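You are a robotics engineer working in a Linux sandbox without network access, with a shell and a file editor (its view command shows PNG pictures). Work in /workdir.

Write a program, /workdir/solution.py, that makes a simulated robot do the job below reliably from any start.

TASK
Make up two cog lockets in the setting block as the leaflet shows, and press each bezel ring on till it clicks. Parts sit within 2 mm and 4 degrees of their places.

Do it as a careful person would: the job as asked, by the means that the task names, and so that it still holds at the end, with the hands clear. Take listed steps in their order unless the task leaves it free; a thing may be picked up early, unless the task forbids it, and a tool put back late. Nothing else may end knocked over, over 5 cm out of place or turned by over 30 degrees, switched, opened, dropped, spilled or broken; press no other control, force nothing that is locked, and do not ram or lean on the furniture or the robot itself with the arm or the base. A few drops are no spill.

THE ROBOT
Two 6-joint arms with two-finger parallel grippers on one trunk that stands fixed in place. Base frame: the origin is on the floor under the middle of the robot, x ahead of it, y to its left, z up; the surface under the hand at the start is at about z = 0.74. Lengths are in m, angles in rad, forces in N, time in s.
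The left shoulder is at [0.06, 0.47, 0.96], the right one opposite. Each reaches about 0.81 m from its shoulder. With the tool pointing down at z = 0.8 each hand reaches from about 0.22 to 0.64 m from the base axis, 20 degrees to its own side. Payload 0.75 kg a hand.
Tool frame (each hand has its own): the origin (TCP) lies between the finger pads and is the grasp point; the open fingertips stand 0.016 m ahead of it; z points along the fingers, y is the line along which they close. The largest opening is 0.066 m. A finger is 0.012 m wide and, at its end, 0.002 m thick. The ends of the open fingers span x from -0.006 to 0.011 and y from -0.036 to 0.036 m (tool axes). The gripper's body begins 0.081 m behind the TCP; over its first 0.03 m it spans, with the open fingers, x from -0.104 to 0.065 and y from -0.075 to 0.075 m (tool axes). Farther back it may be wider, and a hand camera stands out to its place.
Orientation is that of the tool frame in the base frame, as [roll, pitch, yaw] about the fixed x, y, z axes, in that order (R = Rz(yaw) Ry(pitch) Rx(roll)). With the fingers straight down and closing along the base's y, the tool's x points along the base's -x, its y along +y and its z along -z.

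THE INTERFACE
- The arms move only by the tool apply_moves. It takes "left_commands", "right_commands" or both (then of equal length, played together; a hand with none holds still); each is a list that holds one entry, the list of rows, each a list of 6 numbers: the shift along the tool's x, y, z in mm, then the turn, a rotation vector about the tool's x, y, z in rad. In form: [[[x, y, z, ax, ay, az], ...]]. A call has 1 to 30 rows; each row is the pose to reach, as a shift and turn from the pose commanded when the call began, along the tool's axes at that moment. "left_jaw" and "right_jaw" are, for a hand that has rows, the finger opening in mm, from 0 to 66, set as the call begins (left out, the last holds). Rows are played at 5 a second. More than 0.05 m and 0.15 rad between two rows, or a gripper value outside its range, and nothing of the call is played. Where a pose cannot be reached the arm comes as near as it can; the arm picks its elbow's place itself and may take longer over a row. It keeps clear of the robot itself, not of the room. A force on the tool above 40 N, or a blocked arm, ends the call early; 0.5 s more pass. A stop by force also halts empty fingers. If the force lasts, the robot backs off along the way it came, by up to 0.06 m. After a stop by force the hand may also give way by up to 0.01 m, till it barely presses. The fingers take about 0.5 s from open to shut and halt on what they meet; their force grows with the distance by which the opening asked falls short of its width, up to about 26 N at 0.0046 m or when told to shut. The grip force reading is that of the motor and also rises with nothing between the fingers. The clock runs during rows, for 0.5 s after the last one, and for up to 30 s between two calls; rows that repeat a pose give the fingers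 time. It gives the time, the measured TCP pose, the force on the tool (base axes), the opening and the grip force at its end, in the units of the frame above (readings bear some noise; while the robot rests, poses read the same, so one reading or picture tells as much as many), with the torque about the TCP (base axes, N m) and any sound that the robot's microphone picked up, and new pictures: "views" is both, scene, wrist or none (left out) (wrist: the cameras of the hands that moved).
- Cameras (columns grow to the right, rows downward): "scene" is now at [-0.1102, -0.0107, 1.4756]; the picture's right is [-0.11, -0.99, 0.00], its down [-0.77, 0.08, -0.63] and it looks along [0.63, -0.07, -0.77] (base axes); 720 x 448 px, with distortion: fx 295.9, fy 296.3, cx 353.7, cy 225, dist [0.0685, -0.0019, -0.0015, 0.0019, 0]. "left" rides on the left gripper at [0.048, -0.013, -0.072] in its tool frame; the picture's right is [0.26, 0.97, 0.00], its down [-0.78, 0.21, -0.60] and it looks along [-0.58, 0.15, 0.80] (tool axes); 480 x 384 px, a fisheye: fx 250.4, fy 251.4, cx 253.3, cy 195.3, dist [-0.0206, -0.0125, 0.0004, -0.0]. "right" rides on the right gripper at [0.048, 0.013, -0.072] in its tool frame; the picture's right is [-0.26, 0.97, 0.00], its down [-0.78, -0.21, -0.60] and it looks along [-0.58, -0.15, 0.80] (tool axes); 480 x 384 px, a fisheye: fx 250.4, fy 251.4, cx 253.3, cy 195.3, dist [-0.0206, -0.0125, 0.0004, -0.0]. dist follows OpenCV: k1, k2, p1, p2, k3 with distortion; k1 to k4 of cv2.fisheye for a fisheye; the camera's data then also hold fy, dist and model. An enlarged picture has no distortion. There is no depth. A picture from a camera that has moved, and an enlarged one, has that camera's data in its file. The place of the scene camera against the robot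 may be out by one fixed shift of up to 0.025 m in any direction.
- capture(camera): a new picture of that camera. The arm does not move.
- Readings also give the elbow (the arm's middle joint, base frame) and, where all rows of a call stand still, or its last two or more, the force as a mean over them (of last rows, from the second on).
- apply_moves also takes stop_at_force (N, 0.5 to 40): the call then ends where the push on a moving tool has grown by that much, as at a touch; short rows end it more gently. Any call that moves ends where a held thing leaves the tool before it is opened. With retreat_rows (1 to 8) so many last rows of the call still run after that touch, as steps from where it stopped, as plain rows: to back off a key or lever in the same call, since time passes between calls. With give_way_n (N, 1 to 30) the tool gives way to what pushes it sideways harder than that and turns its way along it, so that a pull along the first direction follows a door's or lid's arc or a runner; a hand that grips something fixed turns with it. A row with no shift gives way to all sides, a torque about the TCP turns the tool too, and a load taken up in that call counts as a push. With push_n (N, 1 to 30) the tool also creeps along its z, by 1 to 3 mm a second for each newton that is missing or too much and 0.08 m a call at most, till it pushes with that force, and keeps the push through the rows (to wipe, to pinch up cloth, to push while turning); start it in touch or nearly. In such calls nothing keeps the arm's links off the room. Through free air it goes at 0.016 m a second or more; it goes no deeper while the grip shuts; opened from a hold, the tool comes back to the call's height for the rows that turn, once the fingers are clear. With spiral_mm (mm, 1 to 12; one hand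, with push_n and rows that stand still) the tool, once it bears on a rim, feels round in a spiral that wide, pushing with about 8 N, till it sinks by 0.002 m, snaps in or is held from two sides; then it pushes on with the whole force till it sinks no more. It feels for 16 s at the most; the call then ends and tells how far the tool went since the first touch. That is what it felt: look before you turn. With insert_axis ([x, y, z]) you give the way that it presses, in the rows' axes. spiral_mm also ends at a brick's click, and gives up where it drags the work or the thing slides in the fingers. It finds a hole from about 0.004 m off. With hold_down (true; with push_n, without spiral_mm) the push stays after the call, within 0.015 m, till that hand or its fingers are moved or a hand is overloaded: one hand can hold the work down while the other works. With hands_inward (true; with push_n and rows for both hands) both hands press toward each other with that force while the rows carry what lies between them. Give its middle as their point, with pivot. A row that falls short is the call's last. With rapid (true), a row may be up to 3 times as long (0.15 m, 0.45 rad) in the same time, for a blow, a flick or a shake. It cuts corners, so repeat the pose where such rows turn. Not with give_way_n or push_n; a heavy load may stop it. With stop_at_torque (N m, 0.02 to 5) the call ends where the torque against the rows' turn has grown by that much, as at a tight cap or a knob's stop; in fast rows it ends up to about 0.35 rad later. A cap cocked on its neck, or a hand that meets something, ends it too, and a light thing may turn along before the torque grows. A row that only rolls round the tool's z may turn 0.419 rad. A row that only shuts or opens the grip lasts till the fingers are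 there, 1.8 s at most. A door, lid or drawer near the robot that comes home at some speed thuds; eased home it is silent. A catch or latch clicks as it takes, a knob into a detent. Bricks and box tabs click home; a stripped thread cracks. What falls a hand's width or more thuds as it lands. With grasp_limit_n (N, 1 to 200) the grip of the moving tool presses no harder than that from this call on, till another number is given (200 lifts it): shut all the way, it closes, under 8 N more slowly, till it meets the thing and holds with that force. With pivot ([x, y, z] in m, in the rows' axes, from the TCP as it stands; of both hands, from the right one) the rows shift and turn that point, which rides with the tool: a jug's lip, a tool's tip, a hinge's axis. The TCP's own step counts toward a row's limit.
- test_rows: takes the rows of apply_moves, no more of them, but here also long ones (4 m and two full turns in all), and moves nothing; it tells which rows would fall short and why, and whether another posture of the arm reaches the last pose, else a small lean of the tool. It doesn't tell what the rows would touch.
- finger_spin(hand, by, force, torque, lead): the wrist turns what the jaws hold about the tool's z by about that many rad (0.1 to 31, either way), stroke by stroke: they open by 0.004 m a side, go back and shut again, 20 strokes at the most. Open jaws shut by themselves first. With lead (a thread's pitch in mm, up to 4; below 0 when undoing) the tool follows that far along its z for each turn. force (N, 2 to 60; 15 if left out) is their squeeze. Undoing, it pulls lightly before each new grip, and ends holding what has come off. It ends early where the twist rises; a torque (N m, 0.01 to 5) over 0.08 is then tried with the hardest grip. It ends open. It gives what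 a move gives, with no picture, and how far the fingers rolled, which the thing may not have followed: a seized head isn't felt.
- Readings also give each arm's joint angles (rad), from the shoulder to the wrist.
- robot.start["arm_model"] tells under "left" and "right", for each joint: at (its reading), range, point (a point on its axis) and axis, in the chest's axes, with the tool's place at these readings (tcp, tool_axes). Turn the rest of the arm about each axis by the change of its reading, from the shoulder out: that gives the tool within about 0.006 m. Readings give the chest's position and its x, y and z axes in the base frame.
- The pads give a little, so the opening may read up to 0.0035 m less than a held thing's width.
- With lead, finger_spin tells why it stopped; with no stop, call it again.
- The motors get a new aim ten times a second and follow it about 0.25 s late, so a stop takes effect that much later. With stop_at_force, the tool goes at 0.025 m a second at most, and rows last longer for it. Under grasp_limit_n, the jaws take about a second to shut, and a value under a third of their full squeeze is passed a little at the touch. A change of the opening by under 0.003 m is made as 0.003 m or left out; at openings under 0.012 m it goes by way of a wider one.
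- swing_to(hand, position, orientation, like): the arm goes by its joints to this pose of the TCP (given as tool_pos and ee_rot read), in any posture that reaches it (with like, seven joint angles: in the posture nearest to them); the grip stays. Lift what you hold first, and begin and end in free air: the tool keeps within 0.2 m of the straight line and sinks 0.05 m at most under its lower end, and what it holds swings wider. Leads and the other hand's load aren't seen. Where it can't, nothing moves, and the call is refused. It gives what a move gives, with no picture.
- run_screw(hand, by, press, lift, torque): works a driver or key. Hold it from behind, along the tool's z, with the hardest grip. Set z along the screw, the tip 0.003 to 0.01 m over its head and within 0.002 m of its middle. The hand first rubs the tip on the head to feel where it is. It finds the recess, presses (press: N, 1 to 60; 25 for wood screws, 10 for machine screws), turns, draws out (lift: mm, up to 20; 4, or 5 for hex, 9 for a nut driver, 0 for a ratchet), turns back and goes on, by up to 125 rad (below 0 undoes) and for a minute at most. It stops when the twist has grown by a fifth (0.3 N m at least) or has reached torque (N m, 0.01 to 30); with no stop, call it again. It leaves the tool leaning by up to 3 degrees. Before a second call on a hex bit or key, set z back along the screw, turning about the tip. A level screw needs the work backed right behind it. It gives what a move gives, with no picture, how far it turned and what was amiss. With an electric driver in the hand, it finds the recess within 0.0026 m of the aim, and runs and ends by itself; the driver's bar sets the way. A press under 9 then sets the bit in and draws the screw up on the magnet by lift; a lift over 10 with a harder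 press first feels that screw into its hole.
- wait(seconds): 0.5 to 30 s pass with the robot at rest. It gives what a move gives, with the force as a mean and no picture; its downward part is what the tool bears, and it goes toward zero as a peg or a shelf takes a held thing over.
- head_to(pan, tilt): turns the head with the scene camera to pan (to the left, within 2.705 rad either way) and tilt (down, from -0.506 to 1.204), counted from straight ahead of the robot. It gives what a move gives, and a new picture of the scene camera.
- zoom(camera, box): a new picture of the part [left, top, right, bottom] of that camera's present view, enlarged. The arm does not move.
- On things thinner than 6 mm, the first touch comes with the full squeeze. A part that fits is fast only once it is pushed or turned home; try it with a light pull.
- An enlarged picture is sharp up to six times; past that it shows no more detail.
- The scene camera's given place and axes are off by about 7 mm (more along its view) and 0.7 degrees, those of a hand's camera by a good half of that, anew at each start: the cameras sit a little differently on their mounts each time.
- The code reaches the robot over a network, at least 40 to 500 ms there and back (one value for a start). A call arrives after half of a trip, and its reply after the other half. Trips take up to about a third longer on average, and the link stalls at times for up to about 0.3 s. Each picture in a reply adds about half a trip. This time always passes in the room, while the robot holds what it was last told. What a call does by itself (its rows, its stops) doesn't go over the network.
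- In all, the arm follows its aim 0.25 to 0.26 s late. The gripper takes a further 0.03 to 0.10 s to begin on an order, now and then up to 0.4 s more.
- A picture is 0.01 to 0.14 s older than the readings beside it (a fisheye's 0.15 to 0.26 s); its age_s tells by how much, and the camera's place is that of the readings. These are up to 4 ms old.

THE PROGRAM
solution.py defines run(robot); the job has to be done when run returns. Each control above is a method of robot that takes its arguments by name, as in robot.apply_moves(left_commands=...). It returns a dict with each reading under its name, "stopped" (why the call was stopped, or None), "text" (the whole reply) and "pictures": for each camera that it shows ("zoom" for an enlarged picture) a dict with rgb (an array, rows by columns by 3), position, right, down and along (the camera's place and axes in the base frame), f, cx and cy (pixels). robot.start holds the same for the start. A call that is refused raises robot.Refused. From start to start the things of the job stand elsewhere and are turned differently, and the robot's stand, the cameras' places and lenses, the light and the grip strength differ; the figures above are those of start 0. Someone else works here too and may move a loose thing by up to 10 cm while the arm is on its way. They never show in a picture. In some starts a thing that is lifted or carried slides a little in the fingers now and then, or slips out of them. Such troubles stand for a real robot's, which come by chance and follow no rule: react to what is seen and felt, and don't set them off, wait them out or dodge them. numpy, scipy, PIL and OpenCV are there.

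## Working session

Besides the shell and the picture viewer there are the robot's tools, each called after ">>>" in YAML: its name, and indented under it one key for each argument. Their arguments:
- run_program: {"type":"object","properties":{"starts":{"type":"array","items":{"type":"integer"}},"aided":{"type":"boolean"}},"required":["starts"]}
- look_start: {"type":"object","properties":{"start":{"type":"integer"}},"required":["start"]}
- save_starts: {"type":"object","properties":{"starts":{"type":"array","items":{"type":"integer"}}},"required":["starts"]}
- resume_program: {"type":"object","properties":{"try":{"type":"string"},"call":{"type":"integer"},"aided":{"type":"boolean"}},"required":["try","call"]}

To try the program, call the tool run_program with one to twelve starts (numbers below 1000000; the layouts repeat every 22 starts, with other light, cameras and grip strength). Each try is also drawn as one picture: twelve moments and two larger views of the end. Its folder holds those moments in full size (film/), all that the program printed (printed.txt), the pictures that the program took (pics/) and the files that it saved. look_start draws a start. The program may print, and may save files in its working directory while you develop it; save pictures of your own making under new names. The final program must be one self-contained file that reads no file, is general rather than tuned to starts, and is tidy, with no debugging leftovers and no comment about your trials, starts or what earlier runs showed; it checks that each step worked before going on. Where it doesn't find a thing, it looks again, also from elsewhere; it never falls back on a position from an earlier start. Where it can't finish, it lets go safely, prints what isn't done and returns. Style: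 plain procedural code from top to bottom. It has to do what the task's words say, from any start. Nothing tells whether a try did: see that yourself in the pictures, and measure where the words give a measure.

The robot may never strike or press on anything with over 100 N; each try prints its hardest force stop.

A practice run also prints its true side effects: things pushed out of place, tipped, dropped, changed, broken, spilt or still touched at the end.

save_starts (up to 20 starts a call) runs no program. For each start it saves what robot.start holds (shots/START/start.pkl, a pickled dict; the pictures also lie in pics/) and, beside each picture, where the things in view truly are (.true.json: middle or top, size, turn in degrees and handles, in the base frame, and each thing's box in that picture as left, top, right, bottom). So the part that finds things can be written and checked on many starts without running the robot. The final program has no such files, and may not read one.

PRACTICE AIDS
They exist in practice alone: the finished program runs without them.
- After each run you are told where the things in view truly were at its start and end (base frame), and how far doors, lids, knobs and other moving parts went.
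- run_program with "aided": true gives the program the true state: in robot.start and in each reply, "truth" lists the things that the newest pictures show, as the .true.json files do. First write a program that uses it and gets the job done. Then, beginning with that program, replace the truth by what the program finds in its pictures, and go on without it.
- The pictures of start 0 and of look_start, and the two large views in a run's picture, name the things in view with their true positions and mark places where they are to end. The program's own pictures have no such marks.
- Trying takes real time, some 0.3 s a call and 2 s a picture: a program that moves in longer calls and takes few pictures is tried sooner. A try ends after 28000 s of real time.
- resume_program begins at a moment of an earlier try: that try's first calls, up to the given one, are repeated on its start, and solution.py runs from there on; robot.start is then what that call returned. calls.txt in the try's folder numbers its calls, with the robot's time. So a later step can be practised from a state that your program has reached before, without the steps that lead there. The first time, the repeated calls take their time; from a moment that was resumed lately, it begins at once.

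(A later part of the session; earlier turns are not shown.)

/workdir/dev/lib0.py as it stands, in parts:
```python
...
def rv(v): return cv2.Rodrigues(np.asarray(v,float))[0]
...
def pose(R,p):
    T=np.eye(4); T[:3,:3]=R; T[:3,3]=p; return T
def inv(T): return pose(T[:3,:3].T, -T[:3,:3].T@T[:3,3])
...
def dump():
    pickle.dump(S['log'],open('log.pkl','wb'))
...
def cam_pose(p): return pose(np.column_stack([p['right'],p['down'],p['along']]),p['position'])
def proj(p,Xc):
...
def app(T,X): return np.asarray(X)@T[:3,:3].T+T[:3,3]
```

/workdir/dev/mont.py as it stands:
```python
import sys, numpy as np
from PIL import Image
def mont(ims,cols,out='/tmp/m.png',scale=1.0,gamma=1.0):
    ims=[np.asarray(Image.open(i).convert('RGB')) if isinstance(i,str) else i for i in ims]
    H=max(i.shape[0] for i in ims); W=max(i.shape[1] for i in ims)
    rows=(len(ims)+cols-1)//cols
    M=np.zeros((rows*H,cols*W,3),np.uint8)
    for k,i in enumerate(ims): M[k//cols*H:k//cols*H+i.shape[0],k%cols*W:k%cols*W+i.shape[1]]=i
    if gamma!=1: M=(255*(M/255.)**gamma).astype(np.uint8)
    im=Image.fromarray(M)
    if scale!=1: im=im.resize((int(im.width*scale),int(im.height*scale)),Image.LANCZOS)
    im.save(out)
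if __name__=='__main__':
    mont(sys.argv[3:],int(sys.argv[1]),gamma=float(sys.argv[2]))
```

View /tmp/m.png

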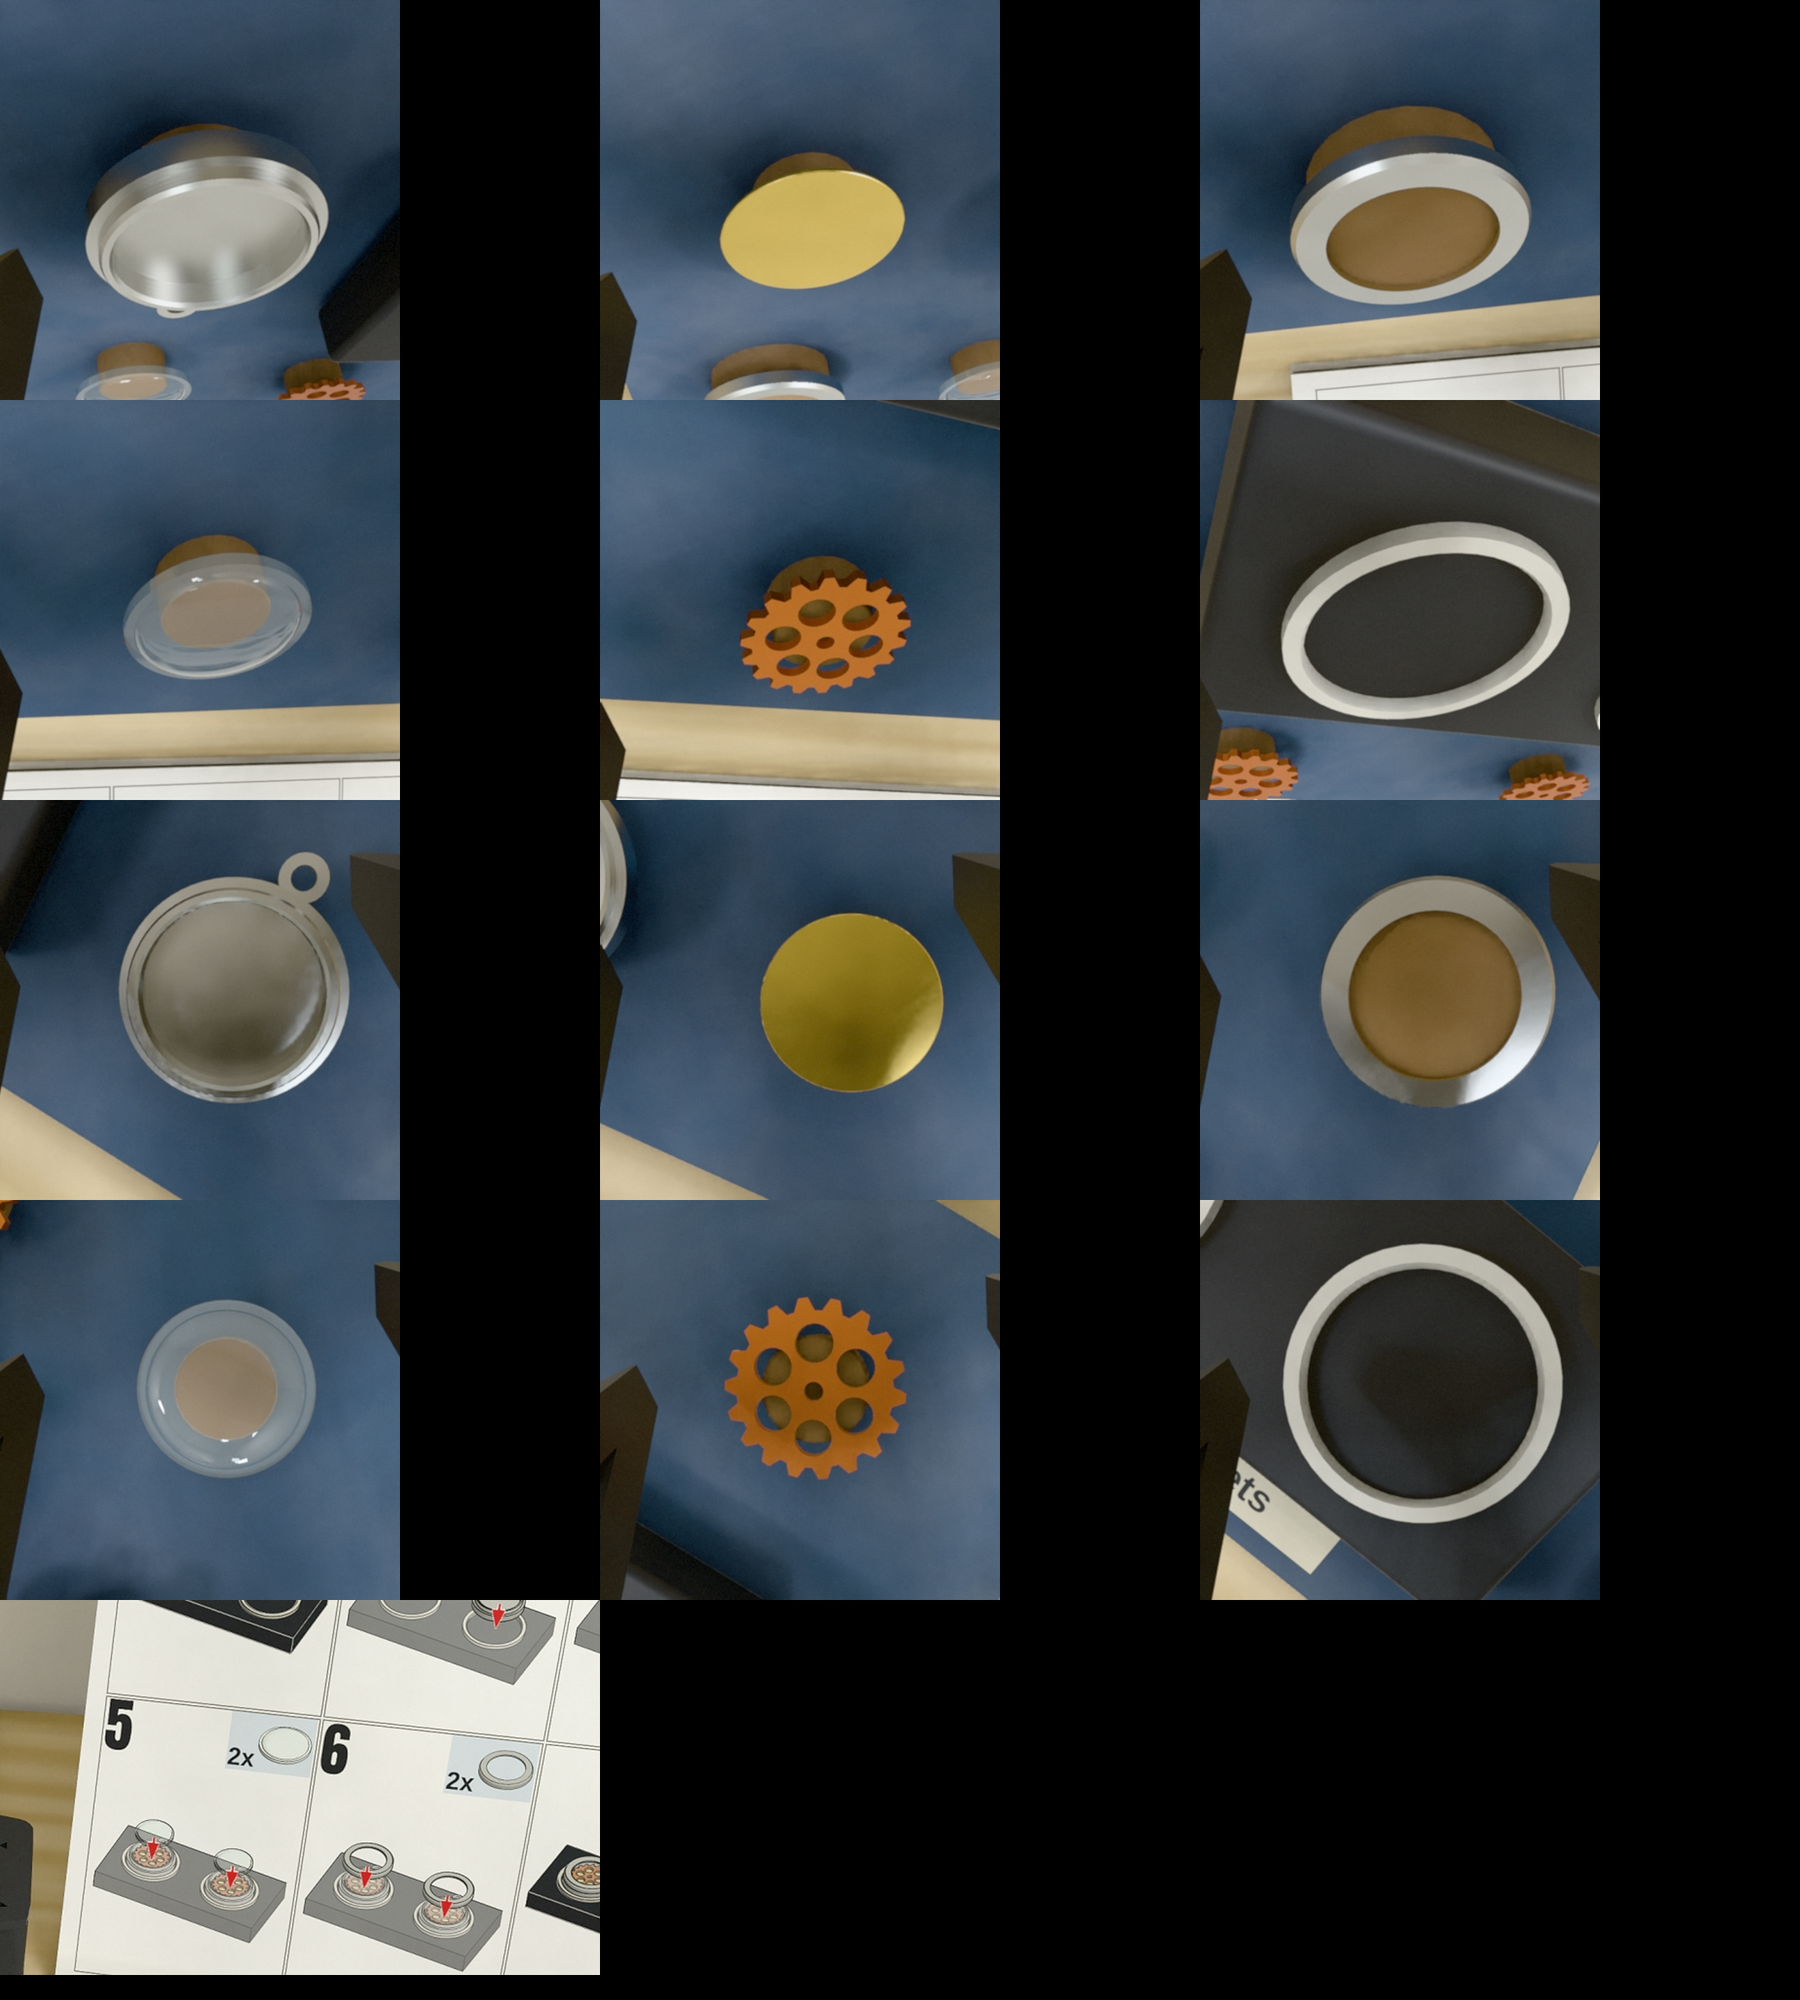

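```bash
cd /workdir/dev; cat > ba.py <<'EOF'
import sys; sys.path.insert(0,'/workdir/dev')
from lib0 import *
from mont import mont
from scipy.ndimage import map_coordinates, gaussian_filter
from scipy.optimize import least_squares
np.set_printoptions(suppress=True,precision=3,linewidth=200)
def delta(T,x,c):
    R=rv(x[3:6]); return pose(R,c-R@c+x[:3])@T
def circ(c,r,z,n=90):
    a=np.arange(n)*2*np.pi/n
    return np.column_stack([c[0]+r*np.cos(a),c[1]+r*np.sin(a),np.full(n,z)]),np.column_stack([-np.sin(a),np.cos(a),0*a])
def line(a,b,n=60):
    a=np.array(a);b=np.array(b); t=np.linspace(0.02,0.98,n)[:,None]
    return a+(b-a)*t,np.tile((b-a)/np.linalg.norm(b-a),(n,1))
def draw(pic,T,curves,s=2):
    im=cv2.resize((255*(pic['rgb']/255.)**0.7).astype(np.uint8),None,fx=s,fy=s,interpolation=cv2.INTER_CUBIC)
    for X in curves:
        Xc=app(inv(T),X); uv=proj(pic,Xc)
        for (u,v),z in zip(uv,Xc[:,2]):
            if z>0.01 and abs(u)<2000 and abs(v)<2000: cv2.circle(im,(int(((u+.5)*s-.5)*16),int(((v+.5)*s-.5)*16)),10,(255,0,0),-1,cv2.LINE_AA,4)
    return im
if __name__=='__main__':
    ims=[]
    for run in ('003_start0','005_start3'):
        L=pickle.load(open(f'/workdir/runs/{run}/log.pkl','rb'))
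        B=np.array([0.482,-0.1])
        C=[]
        for s in(1,-1):
            C+=[circ(B+[0,s*.044],.03,.774)[0],circ(B+[-.015,s*.225],.02,.762)[0],circ(B+[-.015,s*.145],.0255,.767)[0],circ(B+[.08,s*.228],.0255,.766)[0],circ(B+[.08,s*.145],.02,.763)[0],circ(B+[.097,s*.065],.0195,.763)[0]]
        cs=[(.407,-.38,.749),(.627,-.38,.749),(.627,.18,.749),(.407,.18,.749)]
        C+=[line(cs[i],cs[(i+1)%4])[0] for i in range(4)]
        pics=[r['pictures']['right'] for t,r,c in L if 'right' in r.get('pictures',{})]
        for p in pics[3:9:1] if run[2]=='3' else pics[4:10]: ims.append(draw(p,cam_pose(p),C,1))
    mont(ims,3)
EOF
python3 ba.py
```

```text
(no output)
```

View /tmp/m.png

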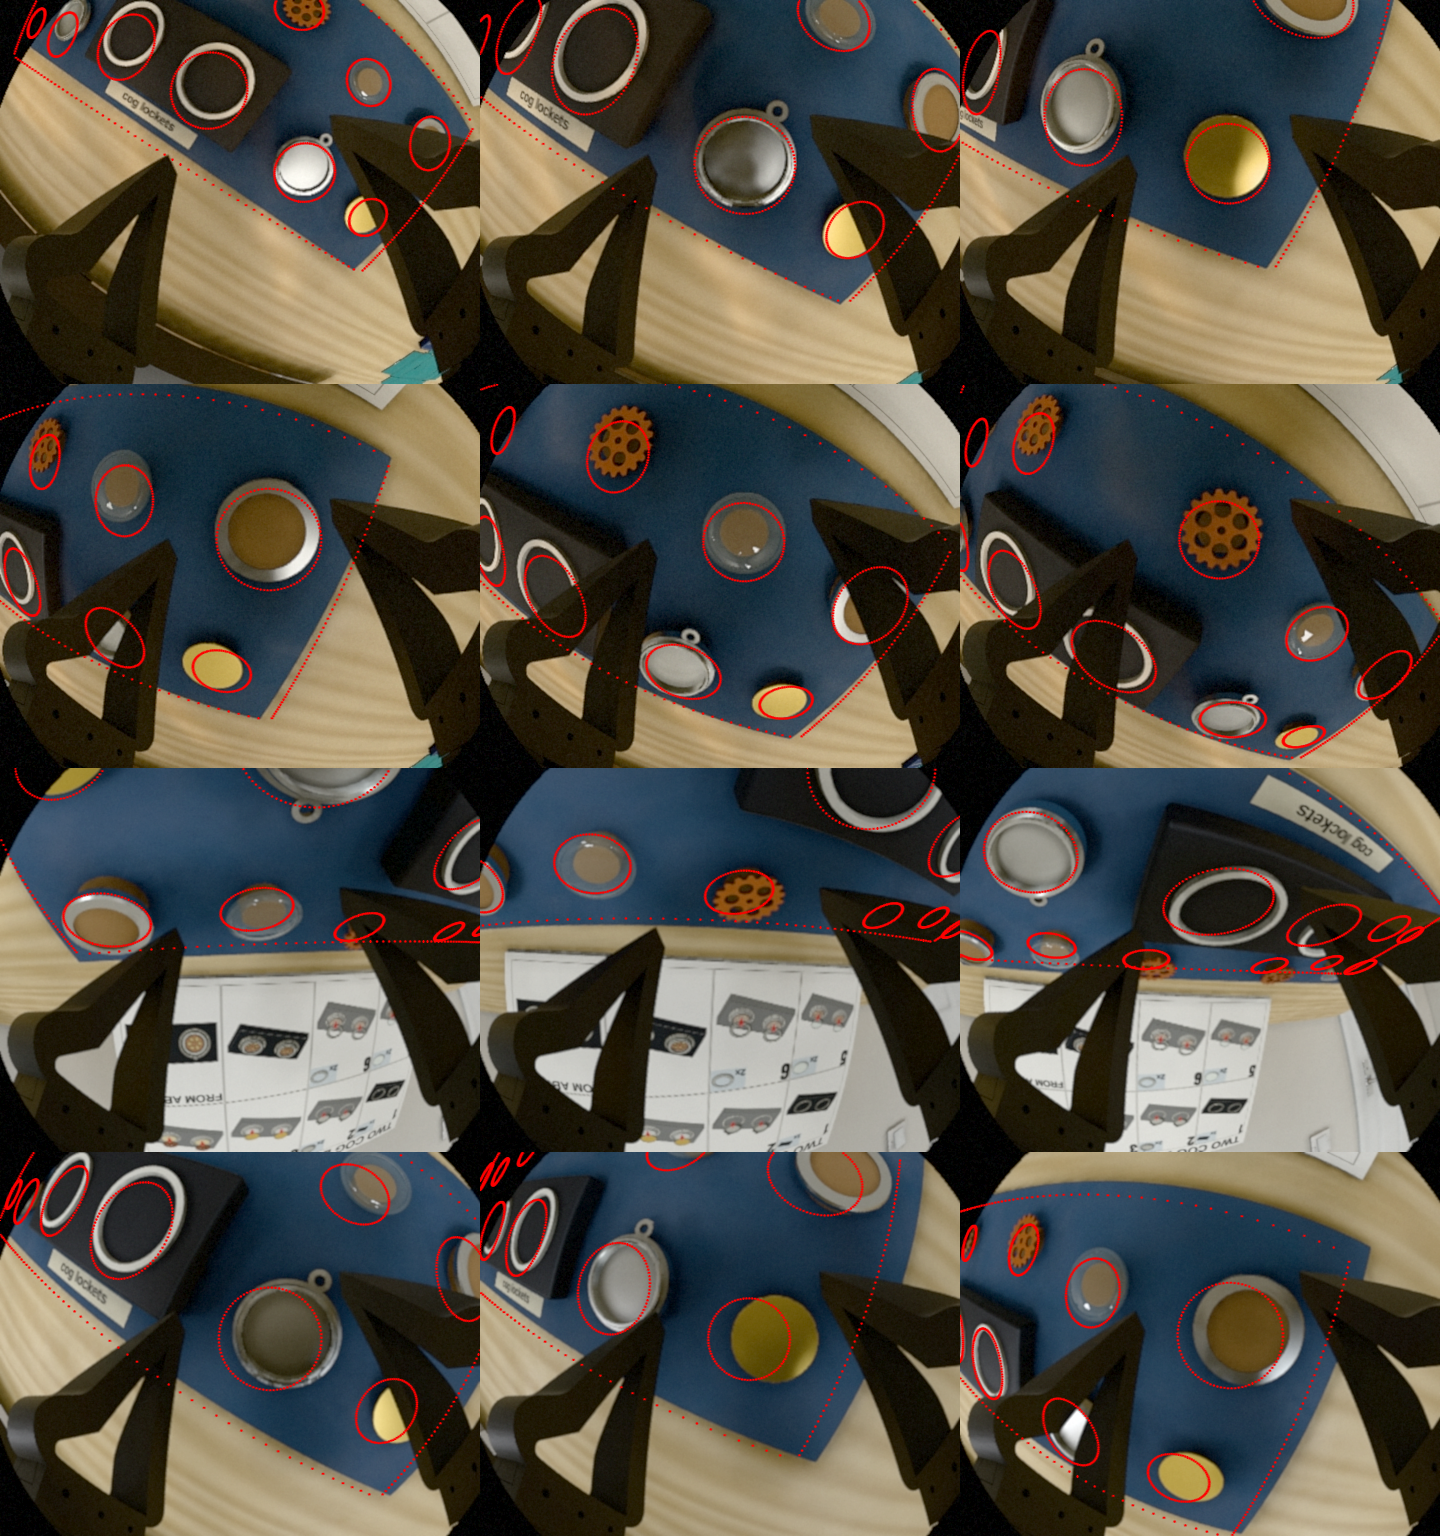

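```bash
cd /workdir/dev; cat > ba2.py <<'EOF'
from ba import *
from scipy.ndimage import gaussian_filter1d
def feats(pic):
    im=pic['rgb'].astype(np.float32)
    g=cv2.GaussianBlur(im,(0,0),1.0)
    blue=(g[...,2]-g[...,0])/(g[...,2]+g[...,0]+25)
    lum=np.log(im.mean(2)+25)
    return {'blue':blue,'lum':lum,'rgb':im}
def search(F,uv,n,reach,sig):
    t=np.arange(-reach,reach+0.01,0.5)
    P=uv[:,None,:]+t[None,:,None]*n[:,None,:]
    pr=cv2.remap(F,P[...,0].astype(np.float32),P[...,1].astype(np.float32),cv2.INTER_LINEAR,borderMode=cv2.BORDER_REPLICATE)
    g=gaussian_filter1d(pr,sig*2,axis=1,order=1,mode='nearest')*2
    if g.ndim==3: g=np.linalg.norm(g,axis=2)/100
    sc=g*(1-0.4*(t/reach)**2)
    i=np.clip(sc.argmax(1),1,len(t)-2); k=np.arange(len(i))
    a,b,c=g[k,i-1],g[k,i],g[k,i+1]
    off=t[i]+0.5*np.clip(0.5*(a-c)/np.minimum(a-2*b+c,-1e-9),-1,1)
    return off,b
def fmask(pic):
    m=np.zeros((384,480),np.uint8)
    cv2.fillPoly(m,[np.array([(170,145),(190,175),(165,384),(0,384),(0,235)]),np.array([(322,105),(480,125),(480,384),(400,384),(322,140)])],1)
    yy,xx=np.mgrid[:384,:480]; m[np.hypot(xx-253,yy-195)>250]=1
    return m
def measure(pic,F,T,curves,reach,sig,mask=None,fine=False):
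    out=[]
    for name,(X,tan),ch,sg in curves:
        Ti=inv(T); Xc=app(Ti,X); uv=proj(pic,Xc); d=proj(pic,app(Ti,X+tan*1e-4))-uv
        d/=np.linalg.norm(d,axis=1)[:,None]; n=np.column_stack([-d[:,1],d[:,0]])*sg
        H,W=pic['rgb'].shape[:2]
        ok=(Xc[:,2]>0.02)&(uv[:,0]>3)&(uv[:,0]<W-4)&(uv[:,1]>3)&(uv[:,1]<H-4)
        if mask is not None: ok&=mask[np.clip(uv[:,1],0,H-1).astype(int),np.clip(uv[:,0],0,W-1).astype(int)]==0
        if not ok.any(): continue
        off,s=search(F['rgb' if fine else ch],uv[ok],n[ok],reach,sig)
        g=s>0.012
        idx=np.where(ok)[0][g]
        out.append((name,idx,uv[idx]+n[idx]*off[g,None],n[idx],X[idx]))
    return out
def fit(pic,T,curves,sched,mask=None):
    F=feats(pic); T0=T.copy()
    c=T[:3,3]+T[:3,2]*0.11
    x=np.zeros(6)
    for reach,sig,sc in sched:
        M=measure(pic,F,delta(T0,x,c),curves,reach,sig,mask)
        X=np.vstack([m[4] for m in M]); U=np.vstack([m[2] for m in M]); N=np.vstack([m[3] for m in M])
        f=lambda x: np.r_[((proj(pic,app(inv(delta(T0,x,c)),X))-U)*N).sum(1),x[:3]/0.01*sc,x[3:]/0.05*sc]
        x=least_squares(f,x,loss='cauchy',f_scale=sc,x_scale=[.001]*3+[.01]*3).x
    r=f(x)[:-6]
    return delta(T0,x,c),x,np.mean(np.abs(r)<1)
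B=np.array([0.482,-0.1])
def model(g):
    C=[]
    for s in(1,-1):
        C+=[('ringo',circ(B+[0,s*g['py']],g['ro'],g['rz']),'lum',-1),('ringi',circ(B+[0,s*g['py']],g['ri'],g['rz']),'lum',1),
            ('disc',circ(B+[-.015,s*.225],g['dr'],g['dz']),'blue',1),('case',circ(B+[-.015,s*.145],g['cr'],g['cz']),'blue',1),
            ('bez',circ(B+[.08,s*.228],g['br'],g['bz']),'blue',1),('bezi',circ(B+[.08,s*.228],g['bir'],g['biz']),'blue',1),('lens',circ(B+[.08,s*.145],g['lr'],g['lz']),'blue',1),('lped',circ(B+[.08,s*.145],g['pr'],g['pz']),'blue',1)]
    cs=[(g['x0'],-.1-g['hy'],g['z']),(g['x1'],-.1-g['hy'],g['z']),(g['x1'],-.1+g['hy'],g['z']),(g['x0'],-.1+g['hy'],g['z'])]
    C+=[('board%d'%i,line(cs[i],cs[(i+1)%4],80 if i%2==0 else 200),'blue',-1) for i in range(4)]
    return C
G=dict(py=.044,ro=.030,ri=.026,rz=.774,dr=.02,dz=.762,cr=.0255,cz=.767,br=.0255,bz=.765,bir=.0185,biz=.766,lr=.02,lz=.763,pr=.0115,pz=.761,x0=.407,x1=.627,hy=.28,z=.749)
if __name__=='__main__':
    ims=[]; out=[]
    for run in ('003_start0','005_start3'):
        L=pickle.load(open(f'/workdir/runs/{run}/log.pkl','rb'))
        C=model(G)
        pics=[(i,r['pictures']['right']) for i,(t,r,c) in enumerate(L) if 'right' in r.get('pictures',{})]
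        for i,p in (pics[1:10] if run[2]=='3' else pics[1:]):
            T,x,q=fit(p,cam_pose(p),C,[(30,3,10),(30,3,6),(20,2,4),(12,2,2),(6,1,1),(4,1,.6)],fmask(p))
            print(run,i,x[:3]*1000,np.degrees(x[3:]),q)
            z=L[i+1][1].get('pictures',{}).get('zoom')
            out.append((run,i,p,T,z))
            ims.append(draw(p,T,[c[1][0] for c in C],1))
    pickle.dump(out,open('/tmp/fits.pkl','wb'))
    mont(ims[2:20],4)
EOF
python3 ba2.py
```

```text
003_start0 1 [-0.351 -3.921  6.984] [ 0.04  -0.474  4.266] 0.6181506849315068
003_start0 2 [ 1.992 -4.195  3.774] [-0.437  1.7    4.496] 0.6336633663366337
003_start0 3 [-3.35  -2.827  6.079] [0.013 0.906 2.938] 0.5687150837988827
003_start0 4 [-1.661 -2.508  0.727] [-0.611  1.076  2.929] 0.6753472222222222
003_start0 6 [-4.308 -3.106 -0.545] [-0.785 -0.67   2.902] 0.5883977900552486
003_start0 8 [-4.153 -3.061 -0.371] [-1.027 -0.309  2.808] 0.6348074179743224
003_start0 10 [-5.207 -2.566  0.122] [-0.944 -0.989  2.615] 0.5844961240310077
003_start0 12 [-4.428 -2.939 -1.284] [-0.395 -0.012  2.94 ] 0.5360824742268041
003_start0 14 [-3.296 -1.182 -3.463] [-0.594  2.116  3.127] 0.7724665391969407
005_start3 4 [ 0.408 -1.374 -2.214] [ 2.113 -1.392  1.408] 0.5060728744939271
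005_start3 8 [  8.011   6.096 -13.56 ] [ -5.228 -10.925  -3.41 ] 0.44819277108433736
005_start3 12 [ 3.911 -0.432 -5.33 ] [-0.062  2.718 -0.268] 0.574750830564784
005_start3 16 [ 4.591 -2.066 -6.506] [-0.393  2.156 -0.563] 0.5148305084745762
005_start3 20 [ 4.254 -2.29  -5.794] [-1.114  1.524 -0.646] 0.576036866359447
005_start3 24 [ 2.088  1.25  -6.155] [-6.048 -1.281 -1.202] 0.3903281519861831
005_start3 32 [-5.457  5.224 -5.025] [-0.259  4.92   0.69 ] 0.5939849624060151
005_start3 36 [-5.03  10.412 -5.181] [1.375 3.565 0.861] 0.49816176470588236
005_start3 40 [-4.999  7.09  -5.744] [-0.052  3.444  0.031] 0.5606276747503567
005_start3 44 [-5.682  3.718 -7.597] [-0.216  2.545 -0.165] 0.5134751773049645
005_start3 48 [-5.058  1.134 -7.175] [-1.394  3.773 -0.383] 0.7034120734908137
005_start3 52 [-5.696  1.287 -9.85 ] [-1.615  5.927  0.281] 0.6985815602836879
```

View /tmp/m.png

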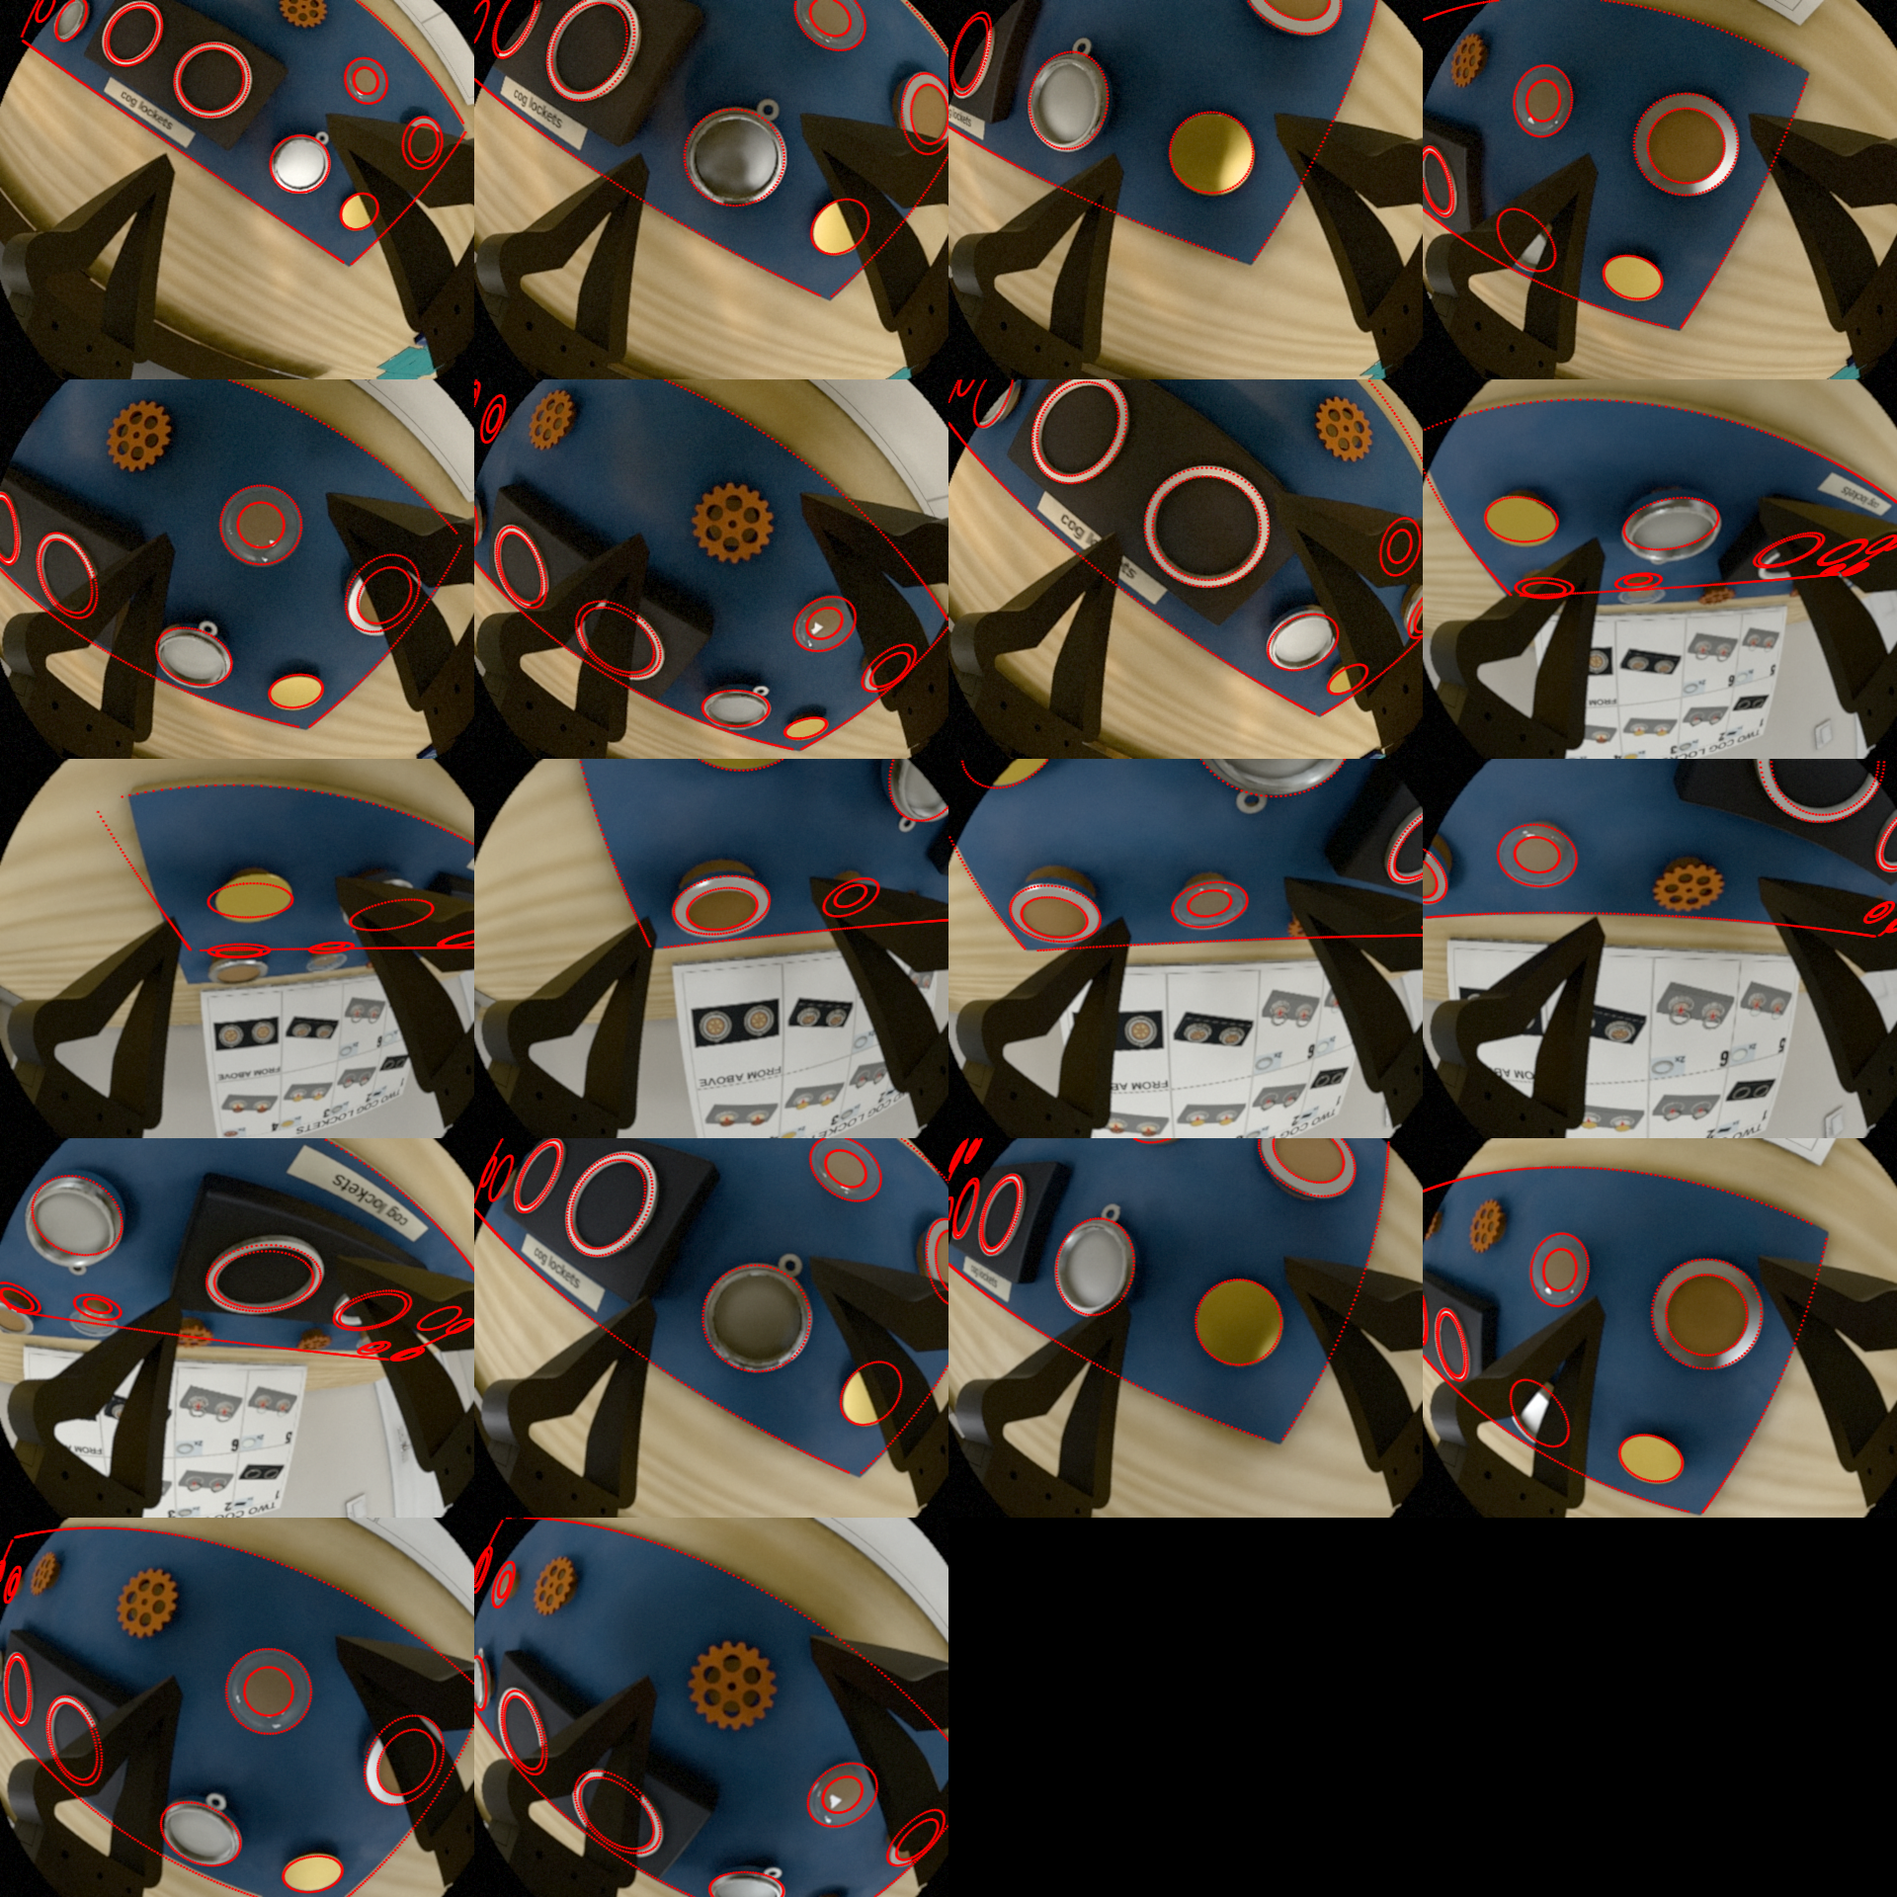

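```bash
cd /workdir/dev; cat > /tmp/c.py <<'EOF'
import sys; sys.path.insert(0,'/workdir/dev')
from ba2 import *
F=pickle.load(open('/tmp/fits.pkl','rb'))
ims=[]
for run,i,p,T,z in F:
    if (run[2],i) in (('5',4),('5',32),('3',4)):
        im=z['rgb']; print(run,i,z['f'],z['cx'],z['cy'])
        if i==4 and run[2]=='5': im=im[110:430,90:410]
        elif i==32: im=im[50:370,120:440]
        else: im=im[70:290,160:380]
        ims.append(cv2.resize(im,(900,900),interpolation=cv2.INTER_CUBIC))
mont(ims[:3],2,gamma=0.8)
EOF
python3 /tmp/c.py
```

```text
003_start0 4 410.5 247.8 252.7
005_start3 4 716.8 251.1 404.9
005_start3 32 608.6 193.6 263.6
```

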